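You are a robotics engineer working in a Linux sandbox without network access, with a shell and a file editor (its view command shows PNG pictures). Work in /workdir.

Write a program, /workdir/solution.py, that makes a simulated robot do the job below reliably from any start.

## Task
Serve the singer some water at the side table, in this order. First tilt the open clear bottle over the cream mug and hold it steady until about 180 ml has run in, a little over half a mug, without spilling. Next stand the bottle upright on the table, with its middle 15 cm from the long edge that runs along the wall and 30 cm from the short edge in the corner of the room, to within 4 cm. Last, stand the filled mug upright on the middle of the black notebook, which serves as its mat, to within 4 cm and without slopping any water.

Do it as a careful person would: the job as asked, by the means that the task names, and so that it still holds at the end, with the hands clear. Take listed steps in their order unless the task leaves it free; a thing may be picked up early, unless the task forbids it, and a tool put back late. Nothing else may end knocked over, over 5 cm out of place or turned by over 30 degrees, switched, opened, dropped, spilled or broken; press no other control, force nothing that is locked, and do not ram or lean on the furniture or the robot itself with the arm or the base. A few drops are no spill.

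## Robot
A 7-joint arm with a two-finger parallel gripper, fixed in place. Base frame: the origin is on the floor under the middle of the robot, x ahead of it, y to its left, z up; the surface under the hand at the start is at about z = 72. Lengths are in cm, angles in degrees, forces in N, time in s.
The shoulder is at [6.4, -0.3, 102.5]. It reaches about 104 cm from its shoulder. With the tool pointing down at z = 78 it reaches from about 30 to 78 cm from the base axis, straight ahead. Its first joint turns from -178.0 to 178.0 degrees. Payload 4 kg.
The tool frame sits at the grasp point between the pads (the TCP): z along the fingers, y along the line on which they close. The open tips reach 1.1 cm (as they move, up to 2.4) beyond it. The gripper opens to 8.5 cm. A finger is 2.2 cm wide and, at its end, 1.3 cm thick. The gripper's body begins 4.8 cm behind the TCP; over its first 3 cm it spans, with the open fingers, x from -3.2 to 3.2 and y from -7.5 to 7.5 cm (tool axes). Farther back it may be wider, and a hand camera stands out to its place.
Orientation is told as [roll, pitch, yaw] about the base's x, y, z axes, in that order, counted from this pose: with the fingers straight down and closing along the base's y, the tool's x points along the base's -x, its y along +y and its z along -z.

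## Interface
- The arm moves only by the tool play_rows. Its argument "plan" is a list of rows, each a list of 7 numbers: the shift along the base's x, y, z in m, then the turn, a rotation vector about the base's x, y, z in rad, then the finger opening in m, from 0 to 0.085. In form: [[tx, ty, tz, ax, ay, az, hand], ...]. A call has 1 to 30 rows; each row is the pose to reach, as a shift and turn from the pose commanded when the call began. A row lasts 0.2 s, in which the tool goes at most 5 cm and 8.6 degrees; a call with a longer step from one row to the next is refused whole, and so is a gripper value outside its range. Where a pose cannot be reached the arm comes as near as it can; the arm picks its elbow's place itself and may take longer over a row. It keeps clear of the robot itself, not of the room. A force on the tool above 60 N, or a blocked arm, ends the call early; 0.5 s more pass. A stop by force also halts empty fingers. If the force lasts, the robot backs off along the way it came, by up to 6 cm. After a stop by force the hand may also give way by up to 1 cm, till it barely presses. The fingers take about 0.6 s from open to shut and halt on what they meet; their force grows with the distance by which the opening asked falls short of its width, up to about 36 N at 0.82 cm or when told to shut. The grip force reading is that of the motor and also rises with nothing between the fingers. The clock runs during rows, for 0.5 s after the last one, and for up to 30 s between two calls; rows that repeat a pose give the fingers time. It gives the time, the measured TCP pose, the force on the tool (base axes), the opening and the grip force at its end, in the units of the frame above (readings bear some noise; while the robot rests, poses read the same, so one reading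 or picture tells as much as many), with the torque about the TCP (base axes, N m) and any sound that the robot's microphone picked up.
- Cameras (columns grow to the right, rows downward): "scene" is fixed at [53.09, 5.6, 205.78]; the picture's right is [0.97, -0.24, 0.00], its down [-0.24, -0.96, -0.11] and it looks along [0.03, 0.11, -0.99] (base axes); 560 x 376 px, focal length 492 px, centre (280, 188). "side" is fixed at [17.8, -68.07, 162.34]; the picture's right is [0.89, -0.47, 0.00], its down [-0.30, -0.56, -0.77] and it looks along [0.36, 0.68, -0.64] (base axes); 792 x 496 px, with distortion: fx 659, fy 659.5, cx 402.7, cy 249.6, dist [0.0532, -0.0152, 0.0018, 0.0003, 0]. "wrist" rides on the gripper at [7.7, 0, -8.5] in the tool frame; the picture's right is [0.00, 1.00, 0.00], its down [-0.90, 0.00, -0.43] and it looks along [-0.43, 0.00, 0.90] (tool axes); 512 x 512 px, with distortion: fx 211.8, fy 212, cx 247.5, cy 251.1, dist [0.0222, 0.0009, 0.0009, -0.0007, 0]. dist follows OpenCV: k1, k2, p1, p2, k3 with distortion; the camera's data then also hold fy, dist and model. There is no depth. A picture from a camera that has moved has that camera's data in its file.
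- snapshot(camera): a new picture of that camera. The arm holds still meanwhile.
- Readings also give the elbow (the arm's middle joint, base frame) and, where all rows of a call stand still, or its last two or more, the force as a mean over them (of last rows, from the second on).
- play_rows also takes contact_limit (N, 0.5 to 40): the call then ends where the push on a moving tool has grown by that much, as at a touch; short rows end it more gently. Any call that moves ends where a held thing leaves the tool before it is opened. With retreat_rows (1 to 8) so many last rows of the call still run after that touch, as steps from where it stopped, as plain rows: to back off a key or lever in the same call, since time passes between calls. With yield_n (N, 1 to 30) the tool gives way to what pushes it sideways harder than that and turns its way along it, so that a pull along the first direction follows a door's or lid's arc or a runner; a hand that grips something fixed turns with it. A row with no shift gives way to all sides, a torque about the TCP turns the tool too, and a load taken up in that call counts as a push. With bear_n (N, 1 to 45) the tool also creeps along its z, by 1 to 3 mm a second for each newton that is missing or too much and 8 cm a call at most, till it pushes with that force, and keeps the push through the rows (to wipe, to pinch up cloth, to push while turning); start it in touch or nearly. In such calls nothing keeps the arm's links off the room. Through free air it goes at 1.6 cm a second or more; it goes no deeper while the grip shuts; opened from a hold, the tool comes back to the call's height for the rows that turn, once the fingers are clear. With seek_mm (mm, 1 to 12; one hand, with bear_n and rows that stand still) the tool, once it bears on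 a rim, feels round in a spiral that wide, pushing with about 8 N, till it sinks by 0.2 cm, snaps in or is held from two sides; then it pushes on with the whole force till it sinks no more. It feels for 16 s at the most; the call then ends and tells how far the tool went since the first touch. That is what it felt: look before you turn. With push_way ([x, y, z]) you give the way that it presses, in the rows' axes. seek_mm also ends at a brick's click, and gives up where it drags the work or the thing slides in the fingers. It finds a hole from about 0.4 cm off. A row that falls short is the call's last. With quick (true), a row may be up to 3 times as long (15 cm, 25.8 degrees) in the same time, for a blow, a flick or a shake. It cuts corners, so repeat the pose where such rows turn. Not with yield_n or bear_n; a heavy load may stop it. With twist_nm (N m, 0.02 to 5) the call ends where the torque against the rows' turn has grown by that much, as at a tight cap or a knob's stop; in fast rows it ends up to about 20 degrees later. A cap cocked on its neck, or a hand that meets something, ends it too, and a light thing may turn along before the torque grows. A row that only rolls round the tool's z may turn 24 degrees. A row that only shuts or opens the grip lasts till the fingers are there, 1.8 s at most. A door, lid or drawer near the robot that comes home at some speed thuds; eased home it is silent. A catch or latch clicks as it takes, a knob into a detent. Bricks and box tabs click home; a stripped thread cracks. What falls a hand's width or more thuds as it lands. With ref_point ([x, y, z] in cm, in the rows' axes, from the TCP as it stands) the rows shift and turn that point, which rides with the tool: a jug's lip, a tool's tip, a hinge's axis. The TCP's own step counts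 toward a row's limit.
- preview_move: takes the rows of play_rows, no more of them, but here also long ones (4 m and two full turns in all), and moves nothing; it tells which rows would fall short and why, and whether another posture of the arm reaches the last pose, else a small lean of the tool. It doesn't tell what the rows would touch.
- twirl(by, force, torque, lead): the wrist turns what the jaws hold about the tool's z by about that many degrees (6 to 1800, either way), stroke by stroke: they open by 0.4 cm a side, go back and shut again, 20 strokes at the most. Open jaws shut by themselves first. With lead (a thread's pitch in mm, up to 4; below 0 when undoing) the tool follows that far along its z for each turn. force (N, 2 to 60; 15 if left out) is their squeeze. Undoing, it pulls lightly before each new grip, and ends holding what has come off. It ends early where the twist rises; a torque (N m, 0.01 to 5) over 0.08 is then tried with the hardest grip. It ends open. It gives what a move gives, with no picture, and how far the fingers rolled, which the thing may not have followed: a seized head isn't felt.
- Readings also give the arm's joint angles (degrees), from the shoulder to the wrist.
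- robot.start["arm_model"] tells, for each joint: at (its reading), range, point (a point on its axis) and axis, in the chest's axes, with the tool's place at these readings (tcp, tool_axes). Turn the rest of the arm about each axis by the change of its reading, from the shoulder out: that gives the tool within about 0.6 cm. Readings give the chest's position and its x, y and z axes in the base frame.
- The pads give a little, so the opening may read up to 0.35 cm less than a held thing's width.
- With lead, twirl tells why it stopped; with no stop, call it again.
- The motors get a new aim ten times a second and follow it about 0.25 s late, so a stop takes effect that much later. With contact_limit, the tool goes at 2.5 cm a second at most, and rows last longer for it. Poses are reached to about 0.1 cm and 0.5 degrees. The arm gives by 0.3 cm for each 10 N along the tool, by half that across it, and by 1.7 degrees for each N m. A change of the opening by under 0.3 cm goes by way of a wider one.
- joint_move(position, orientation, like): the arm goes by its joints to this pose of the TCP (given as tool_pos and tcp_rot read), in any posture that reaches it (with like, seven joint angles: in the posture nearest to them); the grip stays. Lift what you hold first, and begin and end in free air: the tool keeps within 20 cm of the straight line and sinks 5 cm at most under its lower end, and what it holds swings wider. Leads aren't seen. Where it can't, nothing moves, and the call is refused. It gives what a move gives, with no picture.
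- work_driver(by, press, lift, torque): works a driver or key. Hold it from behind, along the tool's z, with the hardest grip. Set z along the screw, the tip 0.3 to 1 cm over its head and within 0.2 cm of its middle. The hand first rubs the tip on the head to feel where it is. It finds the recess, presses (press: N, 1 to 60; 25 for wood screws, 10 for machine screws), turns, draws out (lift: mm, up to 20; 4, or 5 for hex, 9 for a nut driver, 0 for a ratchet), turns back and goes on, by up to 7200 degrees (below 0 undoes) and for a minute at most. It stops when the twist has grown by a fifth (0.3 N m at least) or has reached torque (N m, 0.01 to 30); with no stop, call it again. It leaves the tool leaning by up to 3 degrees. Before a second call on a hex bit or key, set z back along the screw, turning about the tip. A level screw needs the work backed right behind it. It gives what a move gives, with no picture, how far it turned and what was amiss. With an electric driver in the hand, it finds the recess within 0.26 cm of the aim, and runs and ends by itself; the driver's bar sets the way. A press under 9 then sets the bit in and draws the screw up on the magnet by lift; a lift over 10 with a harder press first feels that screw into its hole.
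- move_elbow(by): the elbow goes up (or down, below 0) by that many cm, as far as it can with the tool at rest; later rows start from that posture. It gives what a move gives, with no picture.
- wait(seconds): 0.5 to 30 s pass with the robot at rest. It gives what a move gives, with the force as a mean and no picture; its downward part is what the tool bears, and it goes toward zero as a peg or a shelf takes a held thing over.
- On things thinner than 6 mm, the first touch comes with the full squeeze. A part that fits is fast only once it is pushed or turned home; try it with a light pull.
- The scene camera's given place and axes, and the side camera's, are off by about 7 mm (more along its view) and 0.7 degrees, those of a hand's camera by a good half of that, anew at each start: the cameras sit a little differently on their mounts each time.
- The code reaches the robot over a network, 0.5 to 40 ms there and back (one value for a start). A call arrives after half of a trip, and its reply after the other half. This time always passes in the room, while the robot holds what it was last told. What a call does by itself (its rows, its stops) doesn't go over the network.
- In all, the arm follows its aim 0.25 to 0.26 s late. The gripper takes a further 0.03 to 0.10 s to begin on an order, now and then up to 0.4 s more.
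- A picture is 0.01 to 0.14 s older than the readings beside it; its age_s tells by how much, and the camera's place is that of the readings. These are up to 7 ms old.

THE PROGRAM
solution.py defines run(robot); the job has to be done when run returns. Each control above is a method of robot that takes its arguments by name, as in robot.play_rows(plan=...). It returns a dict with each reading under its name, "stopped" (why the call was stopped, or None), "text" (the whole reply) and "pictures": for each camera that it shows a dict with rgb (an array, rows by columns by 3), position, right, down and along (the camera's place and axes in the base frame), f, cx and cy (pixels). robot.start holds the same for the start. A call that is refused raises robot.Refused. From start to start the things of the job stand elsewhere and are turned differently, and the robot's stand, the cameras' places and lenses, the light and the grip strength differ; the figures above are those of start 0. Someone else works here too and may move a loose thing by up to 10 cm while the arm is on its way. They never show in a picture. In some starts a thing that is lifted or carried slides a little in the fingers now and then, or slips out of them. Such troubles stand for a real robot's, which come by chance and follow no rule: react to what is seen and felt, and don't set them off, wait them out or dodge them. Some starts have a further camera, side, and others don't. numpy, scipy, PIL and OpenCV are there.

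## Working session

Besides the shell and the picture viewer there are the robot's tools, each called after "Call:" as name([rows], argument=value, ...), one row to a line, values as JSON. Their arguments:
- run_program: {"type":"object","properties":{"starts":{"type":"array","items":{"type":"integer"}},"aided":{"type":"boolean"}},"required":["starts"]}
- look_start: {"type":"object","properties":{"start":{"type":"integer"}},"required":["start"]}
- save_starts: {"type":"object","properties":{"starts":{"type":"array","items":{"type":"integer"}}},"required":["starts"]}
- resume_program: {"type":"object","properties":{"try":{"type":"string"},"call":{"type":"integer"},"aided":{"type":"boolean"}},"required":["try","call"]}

Start 0 reads:
clock: 0.0
tool_pos: [32.13, 32.91, 104.88]
tcp_rot: [0.0, 0.0, 0.0]
force: [0.5, -0.3, 1.0]
ft_torque: [-0.01, -0.01, 0.01]
grip_width: 8.55
grip_force: 0.0
joint angles: [51.2, 15.7, -0.2, 87.4, 0.1, 76.8, 128.6]
elbow: [13.53, 8.69, 143.1]
chest position: [-0.0, -0.02, 102.49]
chest axes: [[1.0, 0.0, 0.0], [0.0, 1.0, 0.0], [0.0, 0.0, 1.0]]
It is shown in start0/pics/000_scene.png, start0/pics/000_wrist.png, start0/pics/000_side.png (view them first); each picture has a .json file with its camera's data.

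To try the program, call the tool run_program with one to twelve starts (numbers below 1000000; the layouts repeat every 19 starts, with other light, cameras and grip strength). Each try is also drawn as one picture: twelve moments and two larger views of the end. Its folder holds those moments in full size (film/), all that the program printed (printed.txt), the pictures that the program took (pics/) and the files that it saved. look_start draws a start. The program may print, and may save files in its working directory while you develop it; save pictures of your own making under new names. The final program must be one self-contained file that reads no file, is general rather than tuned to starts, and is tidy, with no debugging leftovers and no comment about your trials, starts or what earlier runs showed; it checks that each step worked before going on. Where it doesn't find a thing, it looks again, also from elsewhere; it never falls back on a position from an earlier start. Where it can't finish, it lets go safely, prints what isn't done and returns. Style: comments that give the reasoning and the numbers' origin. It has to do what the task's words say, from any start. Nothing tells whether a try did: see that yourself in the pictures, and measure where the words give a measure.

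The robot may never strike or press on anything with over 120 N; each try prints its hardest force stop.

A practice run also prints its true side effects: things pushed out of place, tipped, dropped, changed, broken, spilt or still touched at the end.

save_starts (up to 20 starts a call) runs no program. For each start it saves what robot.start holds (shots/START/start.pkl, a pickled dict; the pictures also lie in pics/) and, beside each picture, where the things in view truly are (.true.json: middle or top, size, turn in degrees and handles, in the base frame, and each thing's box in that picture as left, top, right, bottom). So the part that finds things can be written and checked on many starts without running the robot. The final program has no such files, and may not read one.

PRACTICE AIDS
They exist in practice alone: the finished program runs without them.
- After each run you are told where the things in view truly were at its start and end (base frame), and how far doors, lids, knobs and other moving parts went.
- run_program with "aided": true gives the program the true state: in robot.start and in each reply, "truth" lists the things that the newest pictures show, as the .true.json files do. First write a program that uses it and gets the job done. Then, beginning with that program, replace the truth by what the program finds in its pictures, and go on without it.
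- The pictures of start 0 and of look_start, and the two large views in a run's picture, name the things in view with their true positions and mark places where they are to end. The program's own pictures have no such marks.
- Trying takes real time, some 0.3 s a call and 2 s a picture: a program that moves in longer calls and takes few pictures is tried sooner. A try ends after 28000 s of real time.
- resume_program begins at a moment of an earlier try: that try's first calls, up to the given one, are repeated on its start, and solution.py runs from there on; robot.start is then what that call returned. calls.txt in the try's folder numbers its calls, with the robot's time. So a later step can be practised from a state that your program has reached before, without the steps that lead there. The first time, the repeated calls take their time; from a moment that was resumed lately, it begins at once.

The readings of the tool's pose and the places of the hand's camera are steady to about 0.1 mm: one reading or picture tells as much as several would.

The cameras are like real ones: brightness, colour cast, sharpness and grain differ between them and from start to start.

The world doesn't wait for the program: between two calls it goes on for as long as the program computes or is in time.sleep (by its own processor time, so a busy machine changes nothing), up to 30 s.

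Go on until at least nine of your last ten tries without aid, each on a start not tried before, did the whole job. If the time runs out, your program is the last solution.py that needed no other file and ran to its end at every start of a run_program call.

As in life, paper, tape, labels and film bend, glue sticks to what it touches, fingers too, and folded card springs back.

```bash
cd /workdir; ls -laR . | head -50; for f in start0/pics/*.json; do echo $f; cat $f; echo; done; nproc; free -g; python3 -V; pip list 2>/dev/null
```

```text
.:
total 16
drwxr-xr-x  4 agent agent 4096 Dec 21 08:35 .
drwxr-xr-x 22 root  root  4096 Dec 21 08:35 ..
drwxr-xr-x  2 agent agent 4096 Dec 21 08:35 pics
drwxr-xr-x  3 agent agent 4096 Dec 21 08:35 start0

./pics:
total 8
drwxr-xr-x 2 agent agent 4096 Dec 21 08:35 .
drwxr-xr-x 4 agent agent 4096 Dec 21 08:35 ..

./start0:
total 12
drwxr-xr-x 3 agent agent 4096 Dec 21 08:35 .
drwxr-xr-x 4 agent agent 4096 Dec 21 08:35 ..
drwxr-xr-x 2 agent agent 4096 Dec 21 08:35 pics

./start0/pics:
total 1024
drwxr-xr-x 2 agent agent   4096 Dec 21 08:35 .
drwxr-xr-x 3 agent agent   4096 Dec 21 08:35 ..
-rw-r--r-- 1 agent agent    193 Jan  1  1970 000_scene.json
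-rw-r--r-- 1 agent agent 275873 Jan  1  1970 000_scene.png
-rw-r--r-- 1 agent agent    274 Jan  1  1970 000_side.json
-rw-r--r-- 1 agent agent 435863 Jan  1  1970 000_side.png
-rw-r--r-- 1 agent agent    271 Jan  1  1970 000_wrist.json
-rw-r--r-- 1 agent agent 307688 Jan  1  1970 000_wrist.png
start0/pics/000_scene.json
{"position": [53.09, 5.6, 205.78], "right": [0.9708, -0.2399, 0.0], "down": [-0.2385, -0.965, -0.1087], "along": [0.0261, 0.1055, -0.9941], "f": 492.0, "cx": 280.0, "cy": 188.0, "age_s": 0.037}
start0/pics/000_side.json
{"position": [17.8, -68.07, 162.34], "right": [0.8851, -0.4654, 0.0], "down": [-0.2968, -0.5645, -0.7702], "along": [0.3585, 0.6817, -0.6378], "f": 659.0, "cx": 402.7, "cy": 249.6, "fy": 659.5, "dist": [0.0532, -0.0152, 0.0018, 0.0003, 0], "model": "radial", "age_s": 0.034}
start0/pics/000_wrist.json
{"position": [24.37, 32.93, 113.39], "right": [-0.0015, 1.0, 0.0017], "down": [0.9029, 0.0007, 0.4298], "along": [0.4298, 0.0022, -0.9029], "f": 211.8, "cx": 247.5, "cy": 251.1, "fy": 212.0, "dist": [0.0222, 0.0009, 0.0009, -0.0007, 0], "model": "radial", "age_s": 0.029}
2
               total        used        free      shared  buff/cache   available
Mem:               3           0           3           0           0           3
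Swap:              0           0           0
Python 3.13.15
```

View /workdir/start0/pics/000_scene.png

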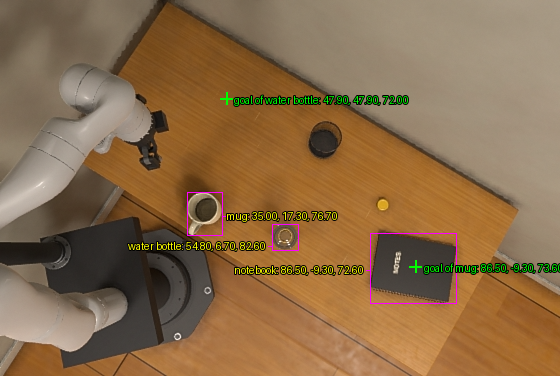

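View /workdir/start0/pics/000_wrist.png

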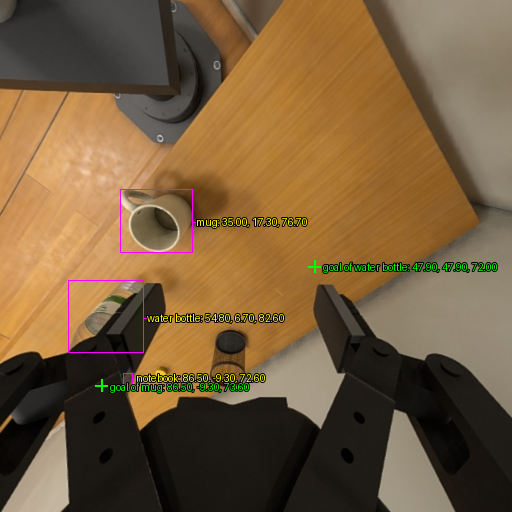

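View /workdir/start0/pics/000_side.png

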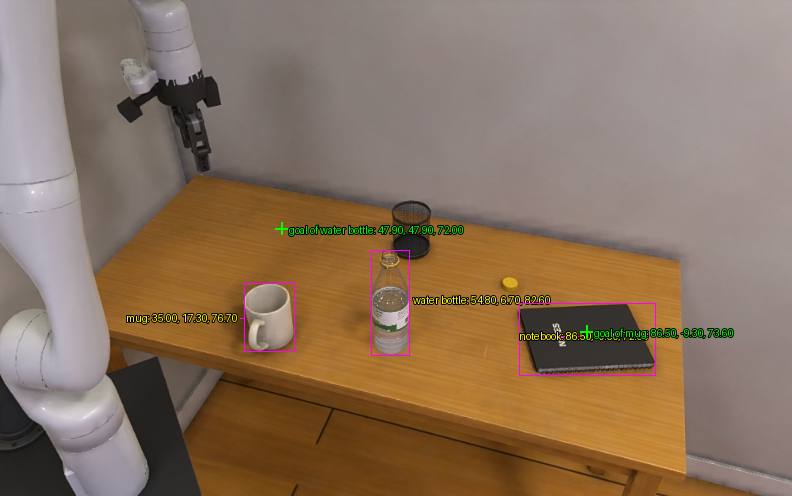

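Call:
save_starts(starts=[0,1,2,3,4,5,6,7,8,9,10,11,12,13,14,15,16,17,18])

```text
shots/0: start.pkl, pics/000_scene.true.json, pics/000_wrist.true.json, pics/000_side.true.json
shots/1: start.pkl, pics/000_scene.true.json, pics/000_wrist.true.json, pics/000_side.true.json
shots/2: start.pkl, pics/000_scene.true.json, pics/000_wrist.true.json, pics/000_side.true.json
shots/3: start.pkl, pics/000_scene.true.json, pics/000_wrist.true.json, pics/000_side.true.json
shots/4: start.pkl, pics/000_scene.true.json, pics/000_wrist.true.json, pics/000_side.true.json
shots/5: start.pkl, pics/000_scene.true.json, pics/000_wrist.true.json, pics/000_side.true.json
shots/6: start.pkl, pics/000_scene.true.json, pics/000_wrist.true.json, pics/000_side.true.json
shots/7: start.pkl, pics/000_scene.true.json, pics/000_wrist.true.json, pics/000_side.true.json
shots/8: start.pkl, pics/000_scene.true.json, pics/000_wrist.true.json, pics/000_side.true.json
shots/9: start.pkl, pics/000_scene.true.json, pics/000_wrist.true.json, pics/000_side.true.json
shots/10: start.pkl, pics/000_scene.true.json, pics/000_wrist.true.json, pics/000_side.true.json
shots/11: start.pkl, pics/000_scene.true.json, pics/000_wrist.true.json, pics/000_side.true.json
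shots/12: start.pkl, pics/000_scene.true.json, pics/000_wrist.true.json, pics/000_side.true.json
shots/13: start.pkl, pics/000_scene.true.json, pics/000_wrist.true.json, pics/000_side.true.json
shots/14: start.pkl, pics/000_scene.true.json, pics/000_wrist.true.json, pics/000_side.true.json
shots/15: start.pkl, pics/000_scene.true.json, pics/000_wrist.true.json, pics/000_side.true.json
shots/16: start.pkl, pics/000_scene.true.json, pics/000_wrist.true.json, pics/000_side.true.json
shots/17: start.pkl, pics/000_scene.true.json, pics/000_wrist.true.json, pics/000_side.true.json
shots/18: start.pkl, pics/000_scene.true.json, pics/000_wrist.true.json, pics/000_side.true.json
```

```bash
cd /workdir; ls -R shots/0; cat shots/0/pics/*.true.json; python3 -c "
import pickle
s=pickle.load(open('shots/0/start.pkl','rb'))
for k,v in s.items():
    if k=='pictures':
        for c,p in v.items(): print(c,{a:(b if a!='rgb' else b.shape) for a,b in p.items()})
    else: print(k,repr(v))
"; python3 -c "
import cv2,scipy,numpy,PIL;print(cv2.__version__,scipy.__version__,numpy.__version__,PIL.__version__)
import matplotlib"
```

```text
shots/0:
pics
start.pkl

shots/0/pics:
000_scene.json
000_scene.png
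000_scene.true.json
000_side.json
000_side.png
000_side.true.json
000_wrist.json
000_wrist.png
000_wrist.true.json
{"time_s": 0.0, "things": [{"name": "water bottle", "centre": [54.8, 6.7, 82.6], "size": [6.4, 6.4, 21.3], "yaw": -78.0, "tilt": 0, "foot_top_z": [72.0, 93.3], "box": [272, 224, 298, 250]}, {"name": "mug", "centre": [35.0, 17.3, 76.7], "size": [11.6, 7.8, 9.5], "yaw": -132.0, "tilt": 0, "foot_top_z": [72.0, 81.5], "handles": [[31.4, 13.4, 77.5]], "box": [187, 192, 222, 235]}, {"name": "side table top", "top": [59.0, 20.2, 72.0], "size": [110.0, 46.0], "yaw": 135.0}, {"name": "notebook", "centre": [86.5, -9.3, 72.6], "size": [15.5, 21.0, 1.3], "yaw": 66.0, "tilt": 0, "foot_top_z": [72.0, 73.3], "box": [370, 233, 456, 303]}]}{"time_s": 0.0, "things": [{"name": "water bottle", "centre": [54.8, 6.7, 82.6], "size": [6.4, 6.4, 21.3], "yaw": -78.0, "tilt": 0, "foot_top_z": [72.0, 93.3], "box": [371, 250, 409, 355]}, {"name": "mug", "centre": [35.0, 17.3, 76.7], "size": [11.6, 7.8, 9.5], "yaw": -132.0, "tilt": 0, "foot_top_z": [72.0, 81.5], "handles": [[31.4, 13.4, 77.5]], "box": [244, 283, 294, 351]}, {"name": "side table top", "top": [59.0, 20.2, 72.0], "size": [110.0, 46.0], "yaw": 135.0}, {"name": "notebook", "centre": [86.5, -9.3, 72.6], "size": [15.5, 21.0, 1.3], "yaw": 66.0, "tilt": 0, "foot_top_z": [72.0, 73.3], "box": [519, 303, 655, 375]}]}{"time_s": 0.0, "things": [{"name": "water bottle", "centre": [54.8, 6.7, 82.6], "size": [6.4, 6.4, 21.3], "yaw": -78.0, "tilt": 0, "foot_top_z": [72.0, 93.3], "box": [68, 280, 143, 352]}, {"name": "mug", "centre": [35.0, 17.3, 76.7], "size": [11.6, 7.8, 9.5], "yaw": -132.0, "tilt": 0, "foot_top_z": [72.0, 81.5], "handles": [[31.4, 13.4, 77.5]], "box": [120, 189, 192, 252]}, {"name": "side table top", "top": [59.0, 20.2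, 72.0], "size": [110.0, 46.0], "yaw": 135.0}, {"name": "notebook", "centre": [86.5, -9.3, 72.6], "size": [15.5, 21.0, 1.3], "yaw": 66.0, "tilt": 0, "foot_top_z": [72.0, 73.3], "box": [123, 373, 132, 389]}]}stopped None
text 'clock: 0.0\ntool_pos: [32.13, 32.91, 104.88]\ntcp_rot: [0.0, 0.0, 0.0]\nforce: [0.5, -0.3, 1.0]\nft_torque: [-0.01, -0.01, 0.01]\ngrip_width: 8.55\ngrip_force: 0.0\njoint angles: [51.2, 15.7, -0.2, 87.4, 0.1, 76.8, 128.6]\nelbow: [13.53, 8.69, 143.1]\nchest position: [-0.0, -0.02, 102.49]\nchest axes: [[1.0, 0.0, 0.0], [0.0, 1.0, 0.0], [0.0, 0.0, 1.0]]'
clock 0.0
tool_pos [32.13, 32.91, 104.88]
tcp_rot [0.0, 0.0, 0.0]
force [0.5, -0.3, 1.0]
ft_torque [-0.01, -0.01, 0.01]
grip_width 8.55
grip_force 0.0
joint angles [51.2, 15.7, -0.2, 87.4, 0.1, 76.8, 128.6]
elbow [13.53, 8.69, 143.1]
chest position [-0.0, -0.02, 102.49]
chest axes [[1.0, 0.0, 0.0], [0.0, 1.0, 0.0], [0.0, 0.0, 1.0]]
scene {'position': array([ 53.09,   5.6 , 205.78]), 'right': array([ 0.9708, -0.2399,  0.    ]), 'down': array([-0.2385, -0.965 , -0.1087]), 'along': array([ 0.0261,  0.1055, -0.9941]), 'f': 492.0, 'cx': 280.0, 'cy': 188.0, 'age_s': 0.037, 'rgb': (376, 560, 3)}
wrist {'position': array([ 24.37,  32.93, 113.39]), 'right': array([-0.0015,  1.    ,  0.0017]), 'down': array([9.029e-01, 7.000e-04, 4.298e-01]), 'along': array([ 0.4298,  0.0022, -0.9029]), 'f': 211.8, 'cx': 247.5, 'cy': 251.1, 'fy': 212.0, 'dist': array([ 0.0222,  0.0009,  0.0009, -0.0007,  0.    ]), 'model': 'radial', 'age_s': 0.029, 'rgb': (512, 512, 3)}
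side {'position': array([ 17.8 , -68.07, 162.34]), 'right': array([ 0.8851, -0.4654,  0.    ]), 'down': array([-0.2968, -0.5645, -0.7702]), 'along': array([ 0.3585,  0.6817, -0.6378]), 'f': 659.0, 'cx': 402.7, 'cy': 249.6, 'fy': 659.5, 'dist': array([ 0.0532, -0.0152,  0.0018,  0.0003,  0.    ]), 'model': 'radial', 'age_s': 0.034, 'rgb': (496, 792, 3)}
arm_model {'at': [51.2, 15.72, -0.23, 87.43, 0.06, 76.85, 128.56], 'range': [[-175.0, 175.0], [-126.0, 126.0], [-175.0, 175.0], [2.0, 145.0], [-175.0, 175.0], [-117.0, 117.0], [-175.0, 175.0]], 'point': [[6.0, 0.0, -12.84], [6.42, -0.34, 0.0], [10.49, 3.71, 20.25], [13.56, 8.55, 40.5], [25.71, 24.81, 35.76], [32.13, 32.89, 33.35], [32.12, 32.9, 16.61]], 'axis': [[0.0, 0.0, 1.0], [-0.7793, 0.6266, 0.0], [-0.1698, -0.2111, -0.9626], [-0.7817, 0.6236, 0.0011], [-0.6071, -0.7614, 0.2275], [-0.7819, 0.6234, 0.0001], [0.0, -0.0001, 1.0]], 'slides': [False, False, False, False, False, False, False], 'tcp': [32.12, 32.9, 2.4], 'tool_axes': [[-1.0, 0.0001, 0.0], [0.0001, 1.0, 0.0001], [0.0, 0.0001, -1.0]]}
4.12.0 1.16.1 2.3.5 12.3.0Traceback (most recent call last):
  File "<string>", line 3, in <module>
    import matplotlib
ModuleNotFoundError: No module named 'matplotlib'
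```

```bash
cd /workdir; cat > ls_truth.py <<'E'
import pickle,json,glob,sys,os
for i in sorted(map(int,os.listdir('shots'))):
    s=pickle.load(open(f'shots/{i}/start.pkl','rb'))
    th={}
    for f in glob.glob(f'shots/{i}/pics/*.true.json'):
        for t in json.load(open(f))['things']: th[t['name']]=t
    print(i,s['tool_pos'],s['tcp_rot'],s['joint angles'],s['chest position'],list(s['pictures']),s['pictures']['scene']['position'],s['pictures']['scene']['f'])
    for n,t in th.items(): print('    ',n,{k:v for k,v in t.items() if k not in('name','box')})
E
python3 ls_truth.py
python3 -c "
import cv2,numpy as np,pickle
for cam,n,sz in(('scene',4,(560,376)),('side',3,(660,413)),('wrist',5,(400,400))):
    ims=[]
    for i in range(19):
        s=pickle.load(open(f'shots/{i}/start.pkl','rb'))
        im=cv2.resize(s['pictures'][cam]['rgb'][...,::-1],sz,interpolation=cv2.INTER_AREA).copy()
        cv2.putText(im,str(i),(5,25),0,0.9,(0,255,0),2); ims.append(im)
    while len(ims)%n: ims.append(ims[0]*0)
    M=np.vstack([np.hstack(ims[k:k+n]) for k in range(0,len(ims),n)])
    cv2.imwrite(f'pics/all_{cam}.jpg',M)
"
```

```text
0 [32.13, 32.91, 104.88] [0.0, 0.0, 0.0] [51.2, 15.7, -0.2, 87.4, 0.1, 76.8, 128.6] [-0.0, -0.02, 102.49] ['scene', 'wrist', 'side'] [ 53.09   5.6  205.78] 492.0
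     water bottle {'centre': [54.8, 6.7, 82.6], 'size': [6.4, 6.4, 21.3], 'yaw': -78.0, 'tilt': 0, 'foot_top_z': [72.0, 93.3]}
     mug {'centre': [35.0, 17.3, 76.7], 'size': [11.6, 7.8, 9.5], 'yaw': -132.0, 'tilt': 0, 'foot_top_z': [72.0, 81.5], 'handles': [[31.4, 13.4, 77.5]]}
     side table top {'top': [59.0, 20.2, 72.0], 'size': [110.0, 46.0], 'yaw': 135.0}
     notebook {'centre': [86.5, -9.3, 72.6], 'size': [15.5, 21.0, 1.3], 'yaw': 66.0, 'tilt': 0, 'foot_top_z': [72.0, 73.3]}
1 [25.35, -37.29, 110.97] [0.0, 0.0, 0.0] [-47.2, 14.7, 21.4, 78.4, -5.3, 87.9, -111.9] [0.01, 0.01, 102.49] ['scene', 'wrist', 'side'] [ -24.46 -107.65  135.51] 505.3
     water bottle {'centre': [35.9, -34.3, 82.6], 'size': [6.4, 6.4, 21.3], 'yaw': 96.0, 'tilt': 0, 'foot_top_z': [72.0, 93.3]}
     mug {'centre': [41.4, -19.4, 76.7], 'size': [11.6, 7.8, 9.5], 'yaw': 26.0, 'tilt': 0, 'foot_top_z': [72.0, 81.5], 'handles': [[46.2, -17.0, 77.5]]}
     side table top {'top': [51.0, -27.5, 72.0], 'size': [110.0, 46.0], 'yaw': 90.0}
     notebook {'centre': [52.1, -62.8, 72.6], 'size': [15.5, 21.0, 1.3], 'yaw': -35.0, 'tilt': 0, 'foot_top_z': [72.0, 73.3]}
2 [36.15, 28.38, 108.73] [0.0, 0.0, 0.0] [35.8, 14.5, -9.7, 82.3, 2.4, 83.4, 134.5] [0.01, -0.01, 102.49] ['scene', 'wrist', 'side'] [ 126.35 -106.83  125.18] 516.5
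     water bottle {'centre': [48.2, 36.6, 82.6], 'size': [6.4, 6.4, 21.3], 'yaw': -50.0, 'tilt': 0, 'foot_top_z': [72.0, 93.3]}
     mug {'centre': [28.4, 53.6, 76.7], 'size': [11.6, 7.8, 9.5], 'yaw': 121.0, 'tilt': 0, 'foot_top_z': [72.0, 81.5], 'handles': [[25.7, 58.2, 77.5]]}
     side table top {'top': [59.0, 20.2, 72.0], 'size': [110.0, 46.0], 'yaw': 135.0}
     notebook {'centre': [69.7, -5.9, 72.6], 'size': [15.5, 21.0, 1.3], 'yaw': -79.0, 'tilt': 0, 'foot_top_z': [72.0, 73.3]}
     pen pot {'centre': [56.3, 44.1, 76.9], 'size': [8.0, 8.0, 9.8], 'yaw': 135.0, 'tilt': 0, 'foot_top_z': [72.0, 81.8]}
3 [45.47, 6.91, 106.18] [0.0, 0.0, 0.0] [-35.0, 25.1, -67.2, 87.5, 23.2, 82.8, 146.8] [0.0, -0.0, 102.48] ['scene', 'wrist', 'side'] [ 41.9   27.67 204.99] 368.2
     water bottle {'centre': [35.3, 25.0, 82.6], 'size': [6.4, 6.4, 21.3], 'yaw': 58.0, 'tilt': 0, 'foot_top_z': [72.0, 93.3]}
     mug {'centre': [24.9, 47.7, 76.7], 'size': [11.6, 7.8, 9.5], 'yaw': -43.0, 'tilt': 0, 'foot_top_z': [72.0, 81.5], 'handles': [[28.8, 44.0, 77.5]]}
     side table top {'top': [62.6, 23.7, 72.0], 'size': [110.0, 46.0], 'yaw': 135.0}
     notebook {'centre': [83.2, 6.5, 72.6], 'size': [15.5, 21.0, 1.3], 'yaw': 119.0, 'tilt': 0, 'foot_top_z': [72.0, 73.3]}
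4 [26.17, 27.02, 114.91] [0.0, 0.0, 0.0] [52.6, 3.2, -0.5, 84.3, 0.0, 92.5, 126.9] [0.0, -0.01, 102.49] ['scene', 'wrist', 'side'] [ 39.81  49.77 147.89] 239.0
     water bottle {'centre': [53.7, 1.5, 82.6], 'size': [6.4, 6.4, 21.3], 'yaw': -89.0, 'tilt': 0, 'foot_top_z': [72.0, 93.3]}
     mug {'centre': [43.0, 54.8, 76.7], 'size': [11.6, 7.8, 9.5], 'yaw': 44.0, 'tilt': 0, 'foot_top_z': [72.0, 81.5], 'handles': [[46.8, 58.6, 77.5]]}
     side table top {'top': [37.8, 41.4, 72.0], 'size': [110.0, 46.0], 'yaw': 135.0}
     notebook {'centre': [80.8, 13.3, 72.6], 'size': [15.5, 21.0, 1.3], 'yaw': -54.0, 'tilt': 0, 'foot_top_z': [72.0, 73.3]}
5 [48.48, 15.55, 112.82] [0.0, -0.1, 0.0] [-2.6, 23.0, -37.3, 67.0, 13.8, 94.1, 148.5] [0.02, 0.0, 102.49] ['scene', 'wrist', 'side'] [  61.92 -167.65  130.54] 516.5
     water bottle {'centre': [46.9, -21.4, 82.6], 'size': [6.4, 6.4, 21.3], 'yaw': 109.0, 'tilt': 0, 'foot_top_z': [72.0, 93.3]}
     mug {'centre': [44.3, 9.4, 76.7], 'size': [11.6, 7.8, 9.5], 'yaw': -130.0, 'tilt': 0, 'foot_top_z': [72.0, 81.5], 'handles': [[40.9, 5.3, 77.5]]}
     side table top {'top': [51.0, -27.5, 72.0], 'size': [110.0, 46.0], 'yaw': 90.0}
     notebook {'centre': [48.8, -57.4, 72.6], 'size': [15.5, 21.0, 1.3], 'yaw': 83.0, 'tilt': 0, 'foot_top_z': [72.0, 73.3]}
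6 [32.17, 30.9, 112.44] [0.0, 0.0, 0.0] [49.7, 12.4, 0.3, 77.9, -0.1, 89.7, 130.5] [-0.0, 0.01, 102.48] ['scene', 'wrist', 'side'] [ 40.17 -49.37 132.16] 265.8
     water bottle {'centre': [46.6, 44.1, 82.6], 'size': [6.4, 6.4, 21.3], 'yaw': -50.0, 'tilt': 0, 'foot_top_z': [72.0, 93.3]}
     mug {'centre': [25.9, 50.4, 76.7], 'size': [11.6, 7.8, 9.5], 'yaw': -60.0, 'tilt': 0, 'foot_top_z': [72.0, 81.5], 'handles': [[28.6, 45.8, 77.5]]}
     side table top {'top': [62.6, 23.7, 72.0], 'size': [110.0, 46.0], 'yaw': 135.0}
     notebook {'centre': [63.5, 10.6, 72.6], 'size': [15.5, 21.0, 1.3], 'yaw': 50.0, 'tilt': 0, 'foot_top_z': [72.0, 73.3]}
7 [35.64, 12.0, 114.16] [0.0, 0.0, 0.0] [120.3, -16.6, 78.0, 89.8, 16.3, 93.5, 138.3] [-0.0, 0.0, 102.47] ['scene', 'wrist', 'side'] [ 49.59  12.89 205.93] 466.9
     water bottle {'centre': [42.6, 17.0, 82.6], 'size': [6.4, 6.4, 21.3], 'yaw': 14.0, 'tilt': 0, 'foot_top_z': [72.0, 93.3]}
     mug {'centre': [22.1, 40.5, 76.7], 'size': [11.6, 7.8, 9.5], 'yaw': -23.0, 'tilt': 0, 'foot_top_z': [72.0, 81.5], 'handles': [[27.0, 38.5, 77.5]]}
     side table top {'top': [66.1, 20.2, 72.0], 'size': [110.0, 46.0], 'yaw': 135.0}
     notebook {'centre': [71.2, -1.1, 72.6], 'size': [15.5, 21.0, 1.3], 'yaw': 173.0, 'tilt': 0, 'foot_top_z': [72.0, 73.3]}
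8 [21.07, 31.19, 113.83] [0.0, 0.0, 0.0] [63.8, 4.3, -0.2, 85.0, 0.0, 90.6, 116.0] [0.0, -0.01, 102.48] ['scene', 'wrist', 'side'] [  28.67 -125.53  142.84] 516.5
     water bottle {'centre': [42.1, 17.5, 82.6], 'size': [6.4, 6.4, 21.3], 'yaw': 50.0, 'tilt': 0, 'foot_top_z': [72.0, 93.3]}
     mug {'centre': [21.6, 34.7, 76.7], 'size': [11.6, 7.8, 9.5], 'yaw': 47.0, 'tilt': 0, 'foot_top_z': [72.0, 81.5], 'handles': [[25.3, 38.6, 77.5]]}
     side table top {'top': [62.6, 16.6, 72.0], 'size': [110.0, 46.0], 'yaw': 135.0}
     notebook {'centre': [74.3, -8.3, 72.6], 'size': [15.5, 21.0, 1.3], 'yaw': -91.0, 'tilt': 0, 'foot_top_z': [72.0, 73.3]}
9 [22.9, 39.87, 107.63] [0.0, 0.0, 0.0] [66.9, 16.8, 0.1, 80.9, 0.0, 82.3, 113.2] [-0.01, 0.0, 102.48] ['scene', 'wrist', 'side'] [ 47.05  22.22 204.32] 341.7
     water bottle {'centre': [56.5, 14.2, 82.6], 'size': [6.4, 6.4, 21.3], 'yaw': -5.0, 'tilt': 0, 'foot_top_z': [72.0, 93.3]}
     mug {'centre': [39.5, 49.2, 76.7], 'size': [11.6, 7.8, 9.5], 'yaw': -125.0, 'tilt': 0, 'foot_top_z': [72.0, 81.5], 'handles': [[36.5, 44.8, 77.5]]}
     side table top {'top': [62.6, 16.6, 72.0], 'size': [110.0, 46.0], 'yaw': 135.0}
     notebook {'centre': [67.6, -8.1, 72.6], 'size': [15.5, 21.0, 1.3], 'yaw': 18.0, 'tilt': 0, 'foot_top_z': [72.0, 73.3]}
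10 [49.85, -8.42, 105.47] [0.0, 0.0, 0.0] [7.1, 19.7, 26.2, 82.3, -8.7, 80.0, -160.6] [-0.01, -0.0, 102.49] ['scene', 'wrist', 'side'] [   1.97 -149.89  151.7 ] 516.5
     water bottle {'centre': [54.1, -3.1, 82.6], 'size': [6.4, 6.4, 21.3], 'yaw': 6.0, 'tilt': 0, 'foot_top_z': [72.0, 93.3]}
     mug {'centre': [40.0, 30.4, 76.7], 'size': [11.6, 7.8, 9.5], 'yaw': 5.0, 'tilt': 0, 'foot_top_z': [72.0, 81.5], 'handles': [[45.3, 30.8, 77.5]]}
     side table top {'top': [51.0, -22.5, 72.0], 'size': [110.0, 46.0], 'yaw': 90.0}
     notebook {'centre': [41.5, -37.2, 72.6], 'size': [15.5, 21.0, 1.3], 'yaw': 138.0, 'tilt': 0, 'foot_top_z': [72.0, 73.3]}
     pen pot {'centre': [66.0, -5.3, 76.9], 'size': [8.0, 8.0, 9.8], 'yaw': 90.0, 'tilt': 0, 'foot_top_z': [72.0, 81.8]}
     lid {'centre': [60.0, -27.8, 72.6], 'size': [3.2, 3.2, 1.3], 'yaw': 90.0, 'tilt': 0, 'foot_top_z': [72.0, 73.3]}
11 [16.04, -34.0, 109.4] [0.0, 0.0, 0.0] [-72.8, 5.8, 1.1, 91.5, -0.1, 82.7, -106.1] [-0.0, 0.0, 102.48] ['scene', 'wrist', 'side'] [ -39.17 -103.73  121.38] 481.0
     water bottle {'centre': [57.4, -35.7, 82.6], 'size': [6.4, 6.4, 21.3], 'yaw': 91.0, 'tilt': 0, 'foot_top_z': [72.0, 93.3]}
     mug {'centre': [64.8, -17.0, 76.7], 'size': [11.6, 7.8, 9.5], 'yaw': -10.0, 'tilt': 0, 'foot_top_z': [72.0, 81.5], 'handles': [[70.0, -18.0, 77.5]]}
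     side table top {'top': [51.0, -32.5, 72.0], 'size': [110.0, 46.0], 'yaw': 90.0}
     notebook {'centre': [36.2, -50.0, 72.6], 'size': [15.5, 21.0, 1.3], 'yaw': 152.0, 'tilt': 0, 'foot_top_z': [72.0, 73.3]}
12 [46.63, -3.2, 110.15] [0.0, -0.1, 0.0] [123.7, -39.5, 82.9, 83.1, 39.9, 99.8, 145.3] [0.01, -0.0, 102.48] ['scene', 'wrist', 'side'] [-54.89 -59.99 132.52] 452.6
     water bottle {'centre': [37.3, -20.1, 82.6], 'size': [6.4, 6.4, 21.3], 'yaw': -74.0, 'tilt': 0, 'foot_top_z': [72.0, 93.3]}
     mug {'centre': [36.1, 4.5, 76.7], 'size': [11.6, 7.8, 9.5], 'yaw': -66.0, 'tilt': 0, 'foot_top_z': [72.0, 81.5], 'handles': [[38.3, -0.4, 77.5]]}
     side table top {'top': [51.0, -22.5, 72.0], 'size': [110.0, 46.0], 'yaw': 90.0}
     notebook {'centre': [53.1, -63.8, 72.6], 'size': [15.5, 21.0, 1.3], 'yaw': -154.0, 'tilt': 0, 'foot_top_z': [72.0, 73.3]}
     pen pot {'centre': [66.0, -21.0, 76.9], 'size': [8.0, 8.0, 9.8], 'yaw': 90.0, 'tilt': 0, 'foot_top_z': [72.0, 81.8]}
13 [45.9, -2.74, 107.39] [0.0, 0.0, 0.0] [50.7, 34.4, 94.5, 89.0, -34.4, 93.4, -137.6] [0.02, 0.01, 102.48] ['scene', 'wrist', 'side'] [158.23 -73.36 144.69] 499.9
     water bottle {'centre': [48.7, 17.9, 82.6], 'size': [6.4, 6.4, 21.3], 'yaw': 118.0, 'tilt': 0, 'foot_top_z': [72.0, 93.3]}
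     mug {'centre': [25.9, 54.2, 76.7], 'size': [11.6, 7.8, 9.5], 'yaw': 171.0, 'tilt': 0, 'foot_top_z': [72.0, 81.5], 'handles': [[20.6, 55.0, 77.5]]}
     side table top {'top': [59.0, 20.2, 72.0], 'size': [110.0, 46.0], 'yaw': 135.0}
     notebook {'centre': [67.2, -6.0, 72.6], 'size': [15.5, 21.0, 1.3], 'yaw': -33.0, 'tilt': 0, 'foot_top_z': [72.0, 73.3]}
14 [40.05, 22.57, 111.12] [0.0, 0.0, 0.0] [19.9, 14.0, -18.0, 79.2, 4.3, 87.5, 142.4] [0.01, 0.0, 102.47] ['scene', 'wrist', 'side'] [ 22.65 -49.12 132.14] 259.4
     water bottle {'centre': [58.7, 1.8, 82.6], 'size': [6.4, 6.4, 21.3], 'yaw': -75.0, 'tilt': 0, 'foot_top_z': [72.0, 93.3]}
     mug {'centre': [28.2, 38.2, 76.7], 'size': [11.6, 7.8, 9.5], 'yaw': 127.0, 'tilt': 0, 'foot_top_z': [72.0, 81.5], 'handles': [[25.0, 42.5, 77.5]]}
     side table top {'top': [59.0, 20.2, 72.0], 'size': [110.0, 46.0], 'yaw': 135.0}
     notebook {'centre': [70.9, -11.2, 72.6], 'size': [15.5, 21.0, 1.3], 'yaw': 44.0, 'tilt': 0, 'foot_top_z': [72.0, 73.3]}
     pen pot {'centre': [61.2, 29.4, 76.9], 'size': [8.0, 8.0, 9.8], 'yaw': 135.0, 'tilt': 0, 'foot_top_z': [72.0, 81.8]}
15 [44.35, -12.15, 112.14] [0.0, 0.0, 0.0] [6.3, 12.6, 31.6, 79.8, -6.6, 89.4, -155.2] [0.0, -0.01, 102.49] ['scene', 'wrist', 'side'] [ 82.19  10.3  202.75] 340.2
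     water bottle {'centre': [74.3, 14.6, 82.6], 'size': [6.4, 6.4, 21.3], 'yaw': -177.0, 'tilt': 0, 'foot_top_z': [72.0, 93.3]}
     mug {'centre': [52.3, 17.3, 76.7], 'size': [11.6, 7.8, 9.5], 'yaw': -65.0, 'tilt': 0, 'foot_top_z': [72.0, 81.5], 'handles': [[54.6, 12.4, 77.5]]}
     side table top {'top': [62.6, 23.7, 72.0], 'size': [110.0, 46.0], 'yaw': 135.0}
     notebook {'centre': [80.3, -12.6, 72.6], 'size': [15.5, 21.0, 1.3], 'yaw': -46.0, 'tilt': 0, 'foot_top_z': [72.0, 73.3]}
16 [42.29, 18.06, 109.79] [0.0, 0.0, 0.0] [-4.6, 17.1, -42.7, 81.3, 11.5, 86.0, 142.3] [0.0, 0.01, 102.48] ['scene', 'wrist', 'side'] [ 10.04 -81.48 125.5 ] 511.8
     water bottle {'centre': [64.8, 4.9, 82.6], 'size': [6.4, 6.4, 21.3], 'yaw': 16.0, 'tilt': 0, 'foot_top_z': [72.0, 93.3]}
     mug {'centre': [40.9, 19.4, 76.7], 'size': [11.6, 7.8, 9.5], 'yaw': 153.0, 'tilt': 0, 'foot_top_z': [72.0, 81.5], 'handles': [[36.1, 21.8, 77.5]]}
     side table top {'top': [55.5, 23.7, 72.0], 'size': [110.0, 46.0], 'yaw': 135.0}
     notebook {'centre': [88.7, -11.8, 72.6], 'size': [15.5, 21.0, 1.3], 'yaw': -114.0, 'tilt': 0, 'foot_top_z': [72.0, 73.3]}
17 [3.79, 37.43, 108.72] [0.0, 0.0, 0.0] [93.1, 8.7, -0.1, 89.3, 0.0, 82.0, 86.8] [-0.0, 0.01, 102.49] ['scene', 'wrist', 'side'] [124.52   2.08 131.81] 477.1
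     water bottle {'centre': [36.3, 51.0, 82.6], 'size': [6.4, 6.4, 21.3], 'yaw': 147.0, 'tilt': 0, 'foot_top_z': [72.0, 93.3]}
     mug {'centre': [36.4, 34.7, 76.7], 'size': [11.6, 7.8, 9.5], 'yaw': -177.0, 'tilt': 0, 'foot_top_z': [72.0, 81.5], 'handles': [[31.1, 34.4, 77.5]]}
     side table top {'top': [27.5, 51.0, 72.0], 'size': [110.0, 46.0], 'yaw': 180.0}
     notebook {'centre': [70.3, 36.6, 72.6], 'size': [15.5, 21.0, 1.3], 'yaw': -96.0, 'tilt': 0, 'foot_top_z': [72.0, 73.3]}
18 [43.48, 15.03, 108.44] [0.1, -0.1, 0.0] [-16.6, 20.1, -54.7, 83.7, 16.3, 84.5, 142.0] [0.01, 0.01, 102.48] ['scene', 'wrist', 'side'] [ 73.42 -80.63 135.64] 455.1
     water bottle {'centre': [58.8, 24.0, 82.6], 'size': [6.4, 6.4, 21.3], 'yaw': -38.0, 'tilt': 0, 'foot_top_z': [72.0, 93.3]}
     mug {'centre': [33.2, 25.8, 76.7], 'size': [11.6, 7.8, 9.5], 'yaw': -142.0, 'tilt': 0, 'foot_top_z': [72.0, 81.5], 'handles': [[28.9, 22.6, 77.5]]}
     side table top {'top': [59.0, 27.2, 72.0], 'size': [110.0, 46.0], 'yaw': 135.0}
     notebook {'centre': [84.5, -10.1, 72.6], 'size': [15.5, 21.0, 1.3], 'yaw': 79.0, 'tilt': 0, 'foot_top_z': [72.0, 73.3]}
```

View /workdir/pics/all_scene.jpg

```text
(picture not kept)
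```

View /workdir/pics/all_wrist.jpg

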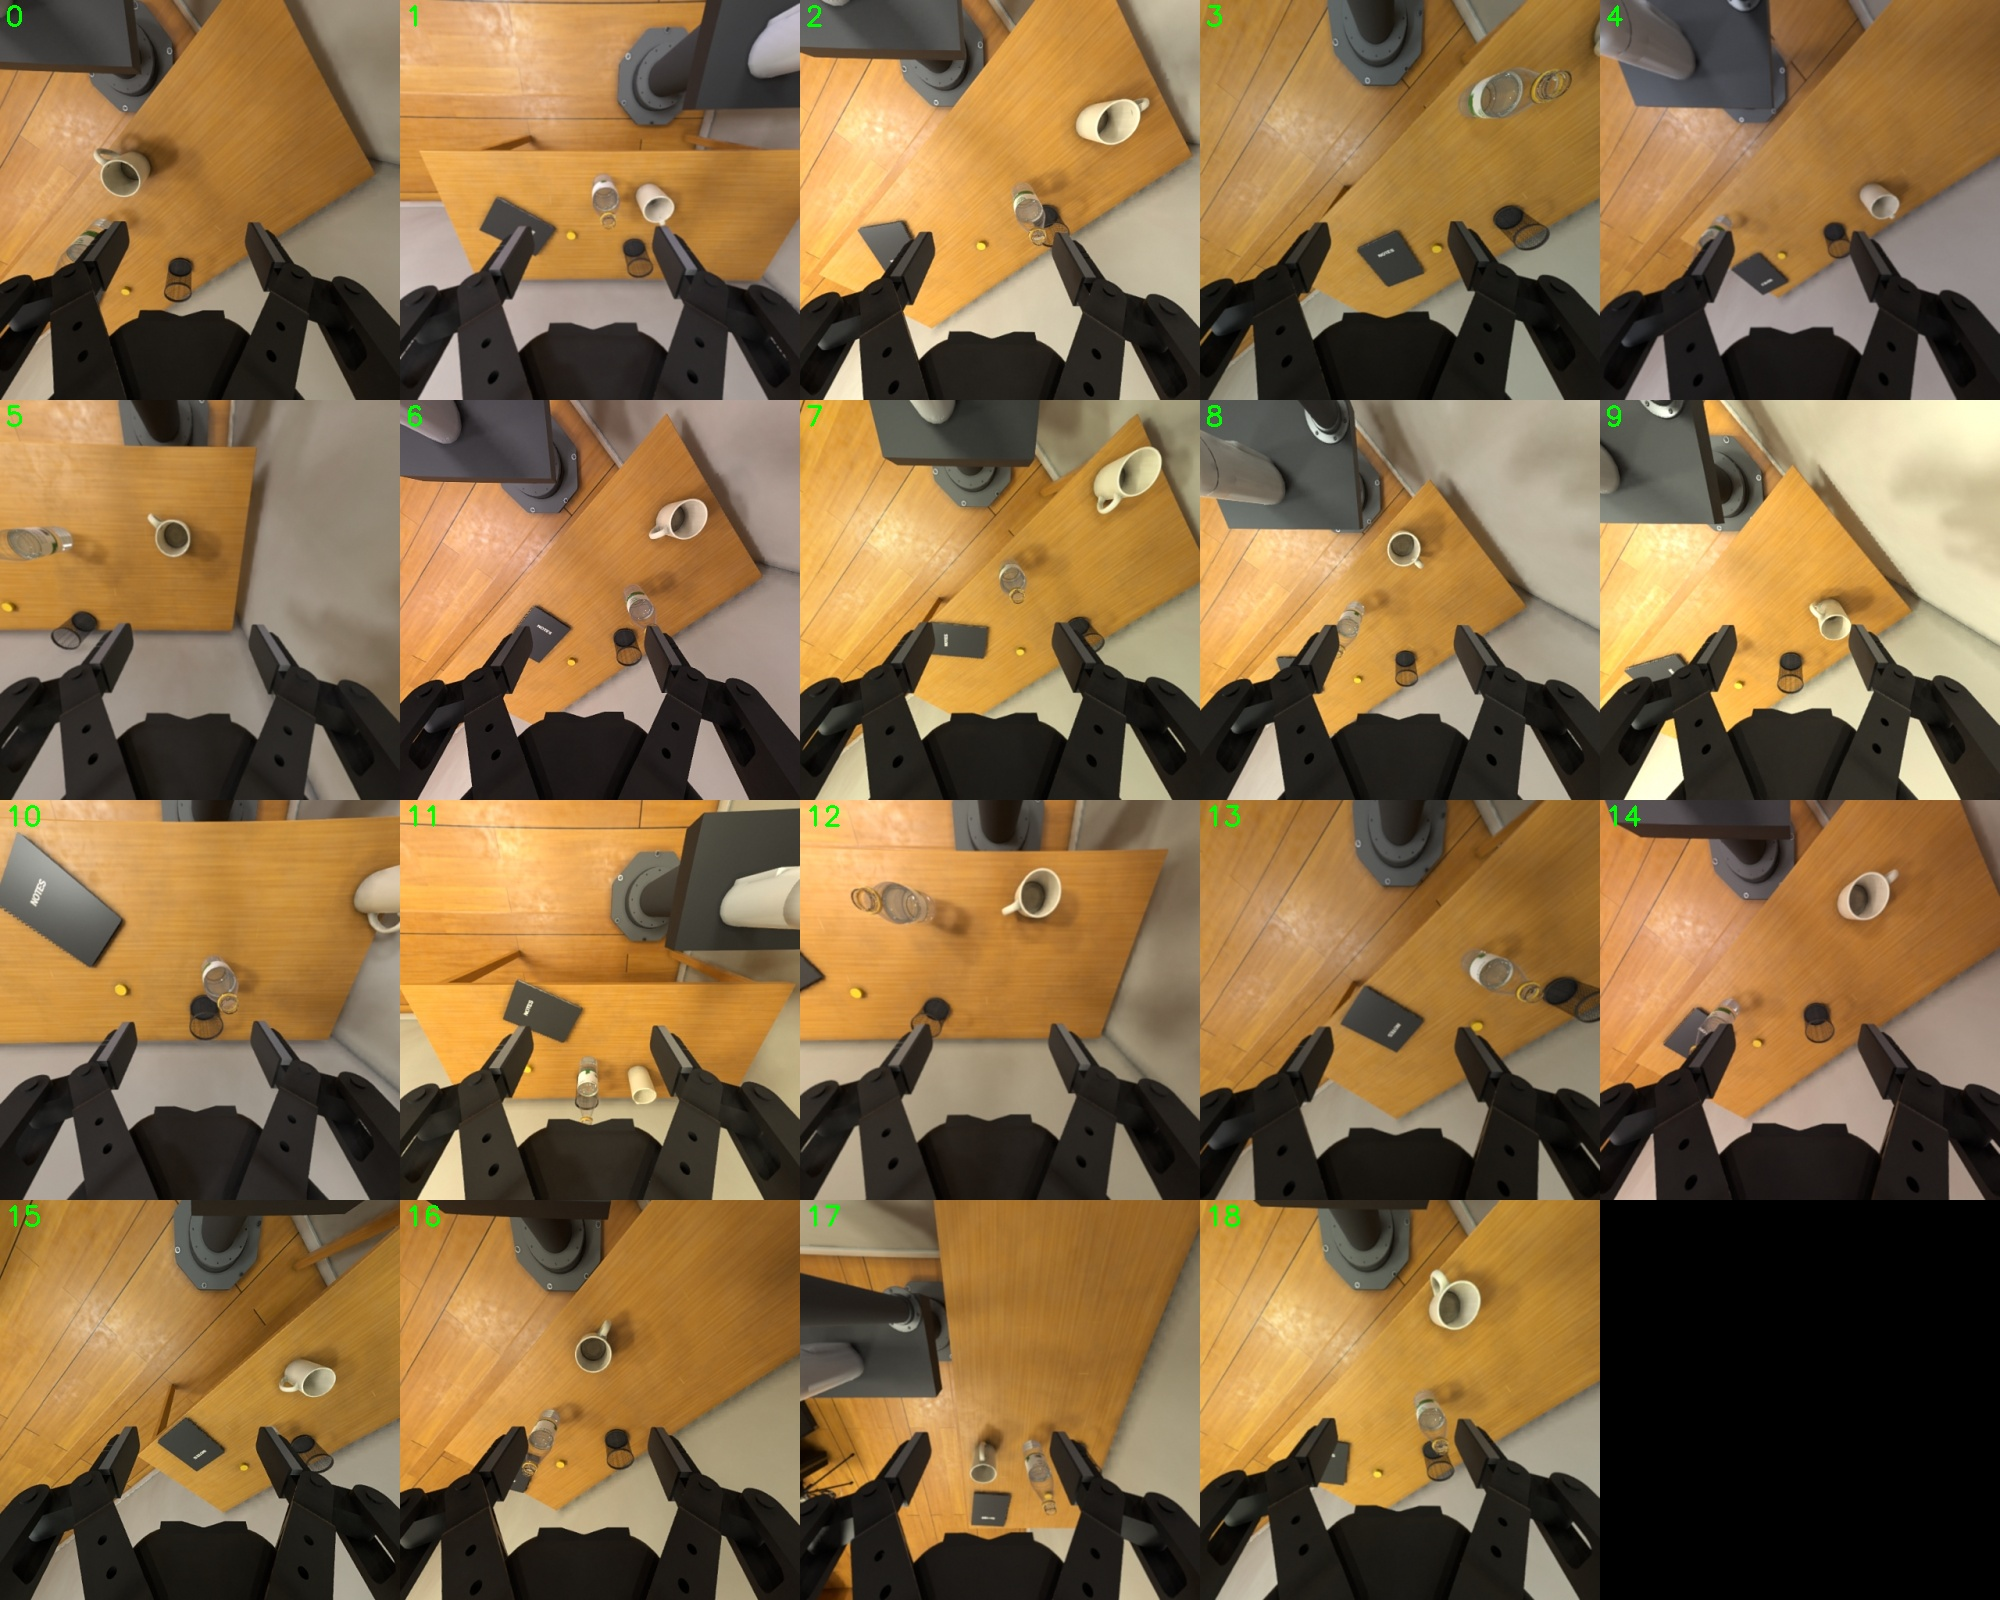

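View /workdir/pics/all_side.jpg

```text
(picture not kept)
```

```bash
cd /workdir; cat > tl.py <<'E'
import pickle,json,glob,os,numpy as np
def load(i):
    s=pickle.load(open(f'/workdir/shots/{i}/start.pkl','rb'))
    th={}
    for f in glob.glob(f'/workdir/shots/{i}/pics/*.true.json'):
        for t in json.load(open(f))['things']: th[t['name']]=t
    return s,th
def frame(th):
    t=th['side table top']; a=np.radians(t['yaw']); e=np.array([np.cos(a),np.sin(a)]); n=np.array([e[1],-e[0]])
    corner=np.array(t['top'][:2])+55*e+23*n
    return corner,-e,-n
if __name__=='__main__':
  for i in range(19):
    s,th=load(i); c,U,V=frame(th)
    f=lambda p:np.round([(np.array(p[:2])-c)@U,(np.array(p[:2])-c)@V],1)
    g=c+30*U+15*V
    d=lambda p:round(float(np.hypot(p[0]-6,p[1])),0)
    hd=(th['mug']['yaw']-np.degrees(np.arctan2(th['mug']['centre'][1],th['mug']['centre'][0]-6))+180)%360-180
    print(i,th['side table top']['yaw'],'base',f([0,0]),'bot',f(th['water bottle']['centre']),d(th['water bottle']['centre']),'mug',f(th['mug']['centre']),d(th['mug']['centre']),'hd',round(hd),'nb',f(th['notebook']['centre']),d(th['notebook']['centre']),'goal',d(g), 'pot',f(th['pen pot']['centre']) if 'pen pot' in th else '')
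E
python3 tl.py
python3 -c "
import cv2,numpy as np
from tl import *
out=[]
for i,cam,n in((1,'scene','water bottle'),(16,'scene','water bottle'),(17,'scene','water bottle'),(0,'side','water bottle'),(2,'side','water bottle'),(11,'scene','water bottle'),(12,'scene','water bottle')):
    s,th=load(i)
    b=[t for t in json.load(open(f'shots/{i}/pics/000_{cam}.true.json'))['things'] if t['name']==n][0]['box']
    im=s['pictures'][cam]['rgb'][b[1]-6:b[3]+6,b[0]-6:b[2]+6,::-1]
    out.append(cv2.resize(im,(int(im.shape[1]*560/im.shape[0]),560),interpolation=cv2.INTER_CUBIC))
cv2.imwrite('pics/a.jpg',np.hstack(out))
"
```

```text
0 135.0 base [27.6 79. ] bot [61.6 35.5] 49.0 mug [40.1 42. ] 34.0 hd -163 nb [95.3 24.4] 81.0 goal 60.0 pot 
1 90.0 base [27.5 74. ] bot [61.8 38.1] 46.0 mug [46.9 32.6] 40.0 hd 55 nb [90.3 21.9] 78.0 goal 53.0 pot 
2 135.0 base [27.6 79. ] bot [35.8 19. ] 56.0 mug [ 9.7 21. ] 58.0 hd 54 nb [81.  33.9] 64.0 goal 60.0 pot [36.2  8. ]
3 135.0 base [27.5 84. ] bot [34.8 41.4] 39.0 mug [11.4 32.7] 51.0 hd -111 nb [81.7 20.6] 77.0 goal 65.0 pot 
4 135.0 base [57.5 79. ] bot [94.5 40. ] 48.0 mug [49.2  9.8] 66.0 hd -12 nb [105.3  12.5] 76.0 goal 68.0 pot 
5 90.0 base [27.5 74. ] bot [48.9 27.1] 46.0 mug [18.1 29.7] 39.0 hd -144 nb [84.9 25.2] 72.0 goal 53.0 pot 
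6 135.0 base [27.5 84. ] bot [29.3 19.9] 60.0 mug [10.2 30.1] 54.0 hd -128 nb [64.9 31.6] 58.0 goal 65.0 pot 
7 135.0 base [22.5 84. ] bot [40.6 41.9] 40.0 mug [ 9.5 39.8] 44.0 hd -91 nb [73.7 34.5] 65.0 goal 65.0 pot 
8 135.0 base [22.5 79. ] bot [39.9 36.9] 40.0 mug [13.2 39.2] 38.0 hd -19 nb [80.9 32.3] 69.0 goal 60.0 pot 
9 135.0 base [22.5 79. ] bot [52.4 29. ] 52.0 mug [15.6 16.3] 60.0 hd 179 nb [76.  36.9] 62.0 goal 60.0 pot 
10 90.0 base [32.5 74. ] bot [35.6 19.9] 48.0 mug [ 2.1 34. ] 46.0 hd -37 nb [69.7 32.5] 51.0 goal 53.0 pot [37.8  8. ]
11 90.0 base [22.5 74. ] bot [58.2 16.6] 63.0 mug [39.5  9.2] 61.0 hd 6 nb [72.5 37.8] 58.0 goal 54.0 pot 
12 90.0 base [32.5 74. ] bot [52.6 36.7] 37.0 mug [28.  37.9] 30.0 hd -75 nb [96.3 20.9] 79.0 goal 53.0 pot [53.5  8. ]
13 135.0 base [27.6 79. ] bot [49.3 31.9] 46.0 mug [ 7.6 22.4] 58.0 hd 101 nb [79.3 35.7] 61.0 goal 60.0 pot 
14 135.0 base [27.6 79. ] bot [67.8 36.2] 53.0 mug [20.5 32.1] 44.0 hd 67 nb [85.6 36.8] 66.0 goal 60.0 pot [50.1 14.9]
15 135.0 base [27.5 84. ] bot [69.7 21.2] 70.0 mug [52.2 34.8] 49.0 hd -85 nb [93.2 36.2] 75.0 goal 65.0 pot 
16 135.0 base [32.5 79. ] bot [74.9 29.7] 59.0 mug [47.7 36.4] 40.0 hd 124 nb [103.6  24.6] 84.0 goal 60.0 pot 
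17 180.0 base [27.5 74. ] bot [63.8 23. ] 59.0 mug [63.9 39.3] 46.0 hd 134 nb [97.8 37.4] 74.0 goal 59.0 pot 
18 135.0 base [32.5 84. ] bot [57.1 25.4] 58.0 mug [37.7 42.2] 37.0 hd 175 nb [99.4 31.3] 79.0 goal 65.0 pot 
```

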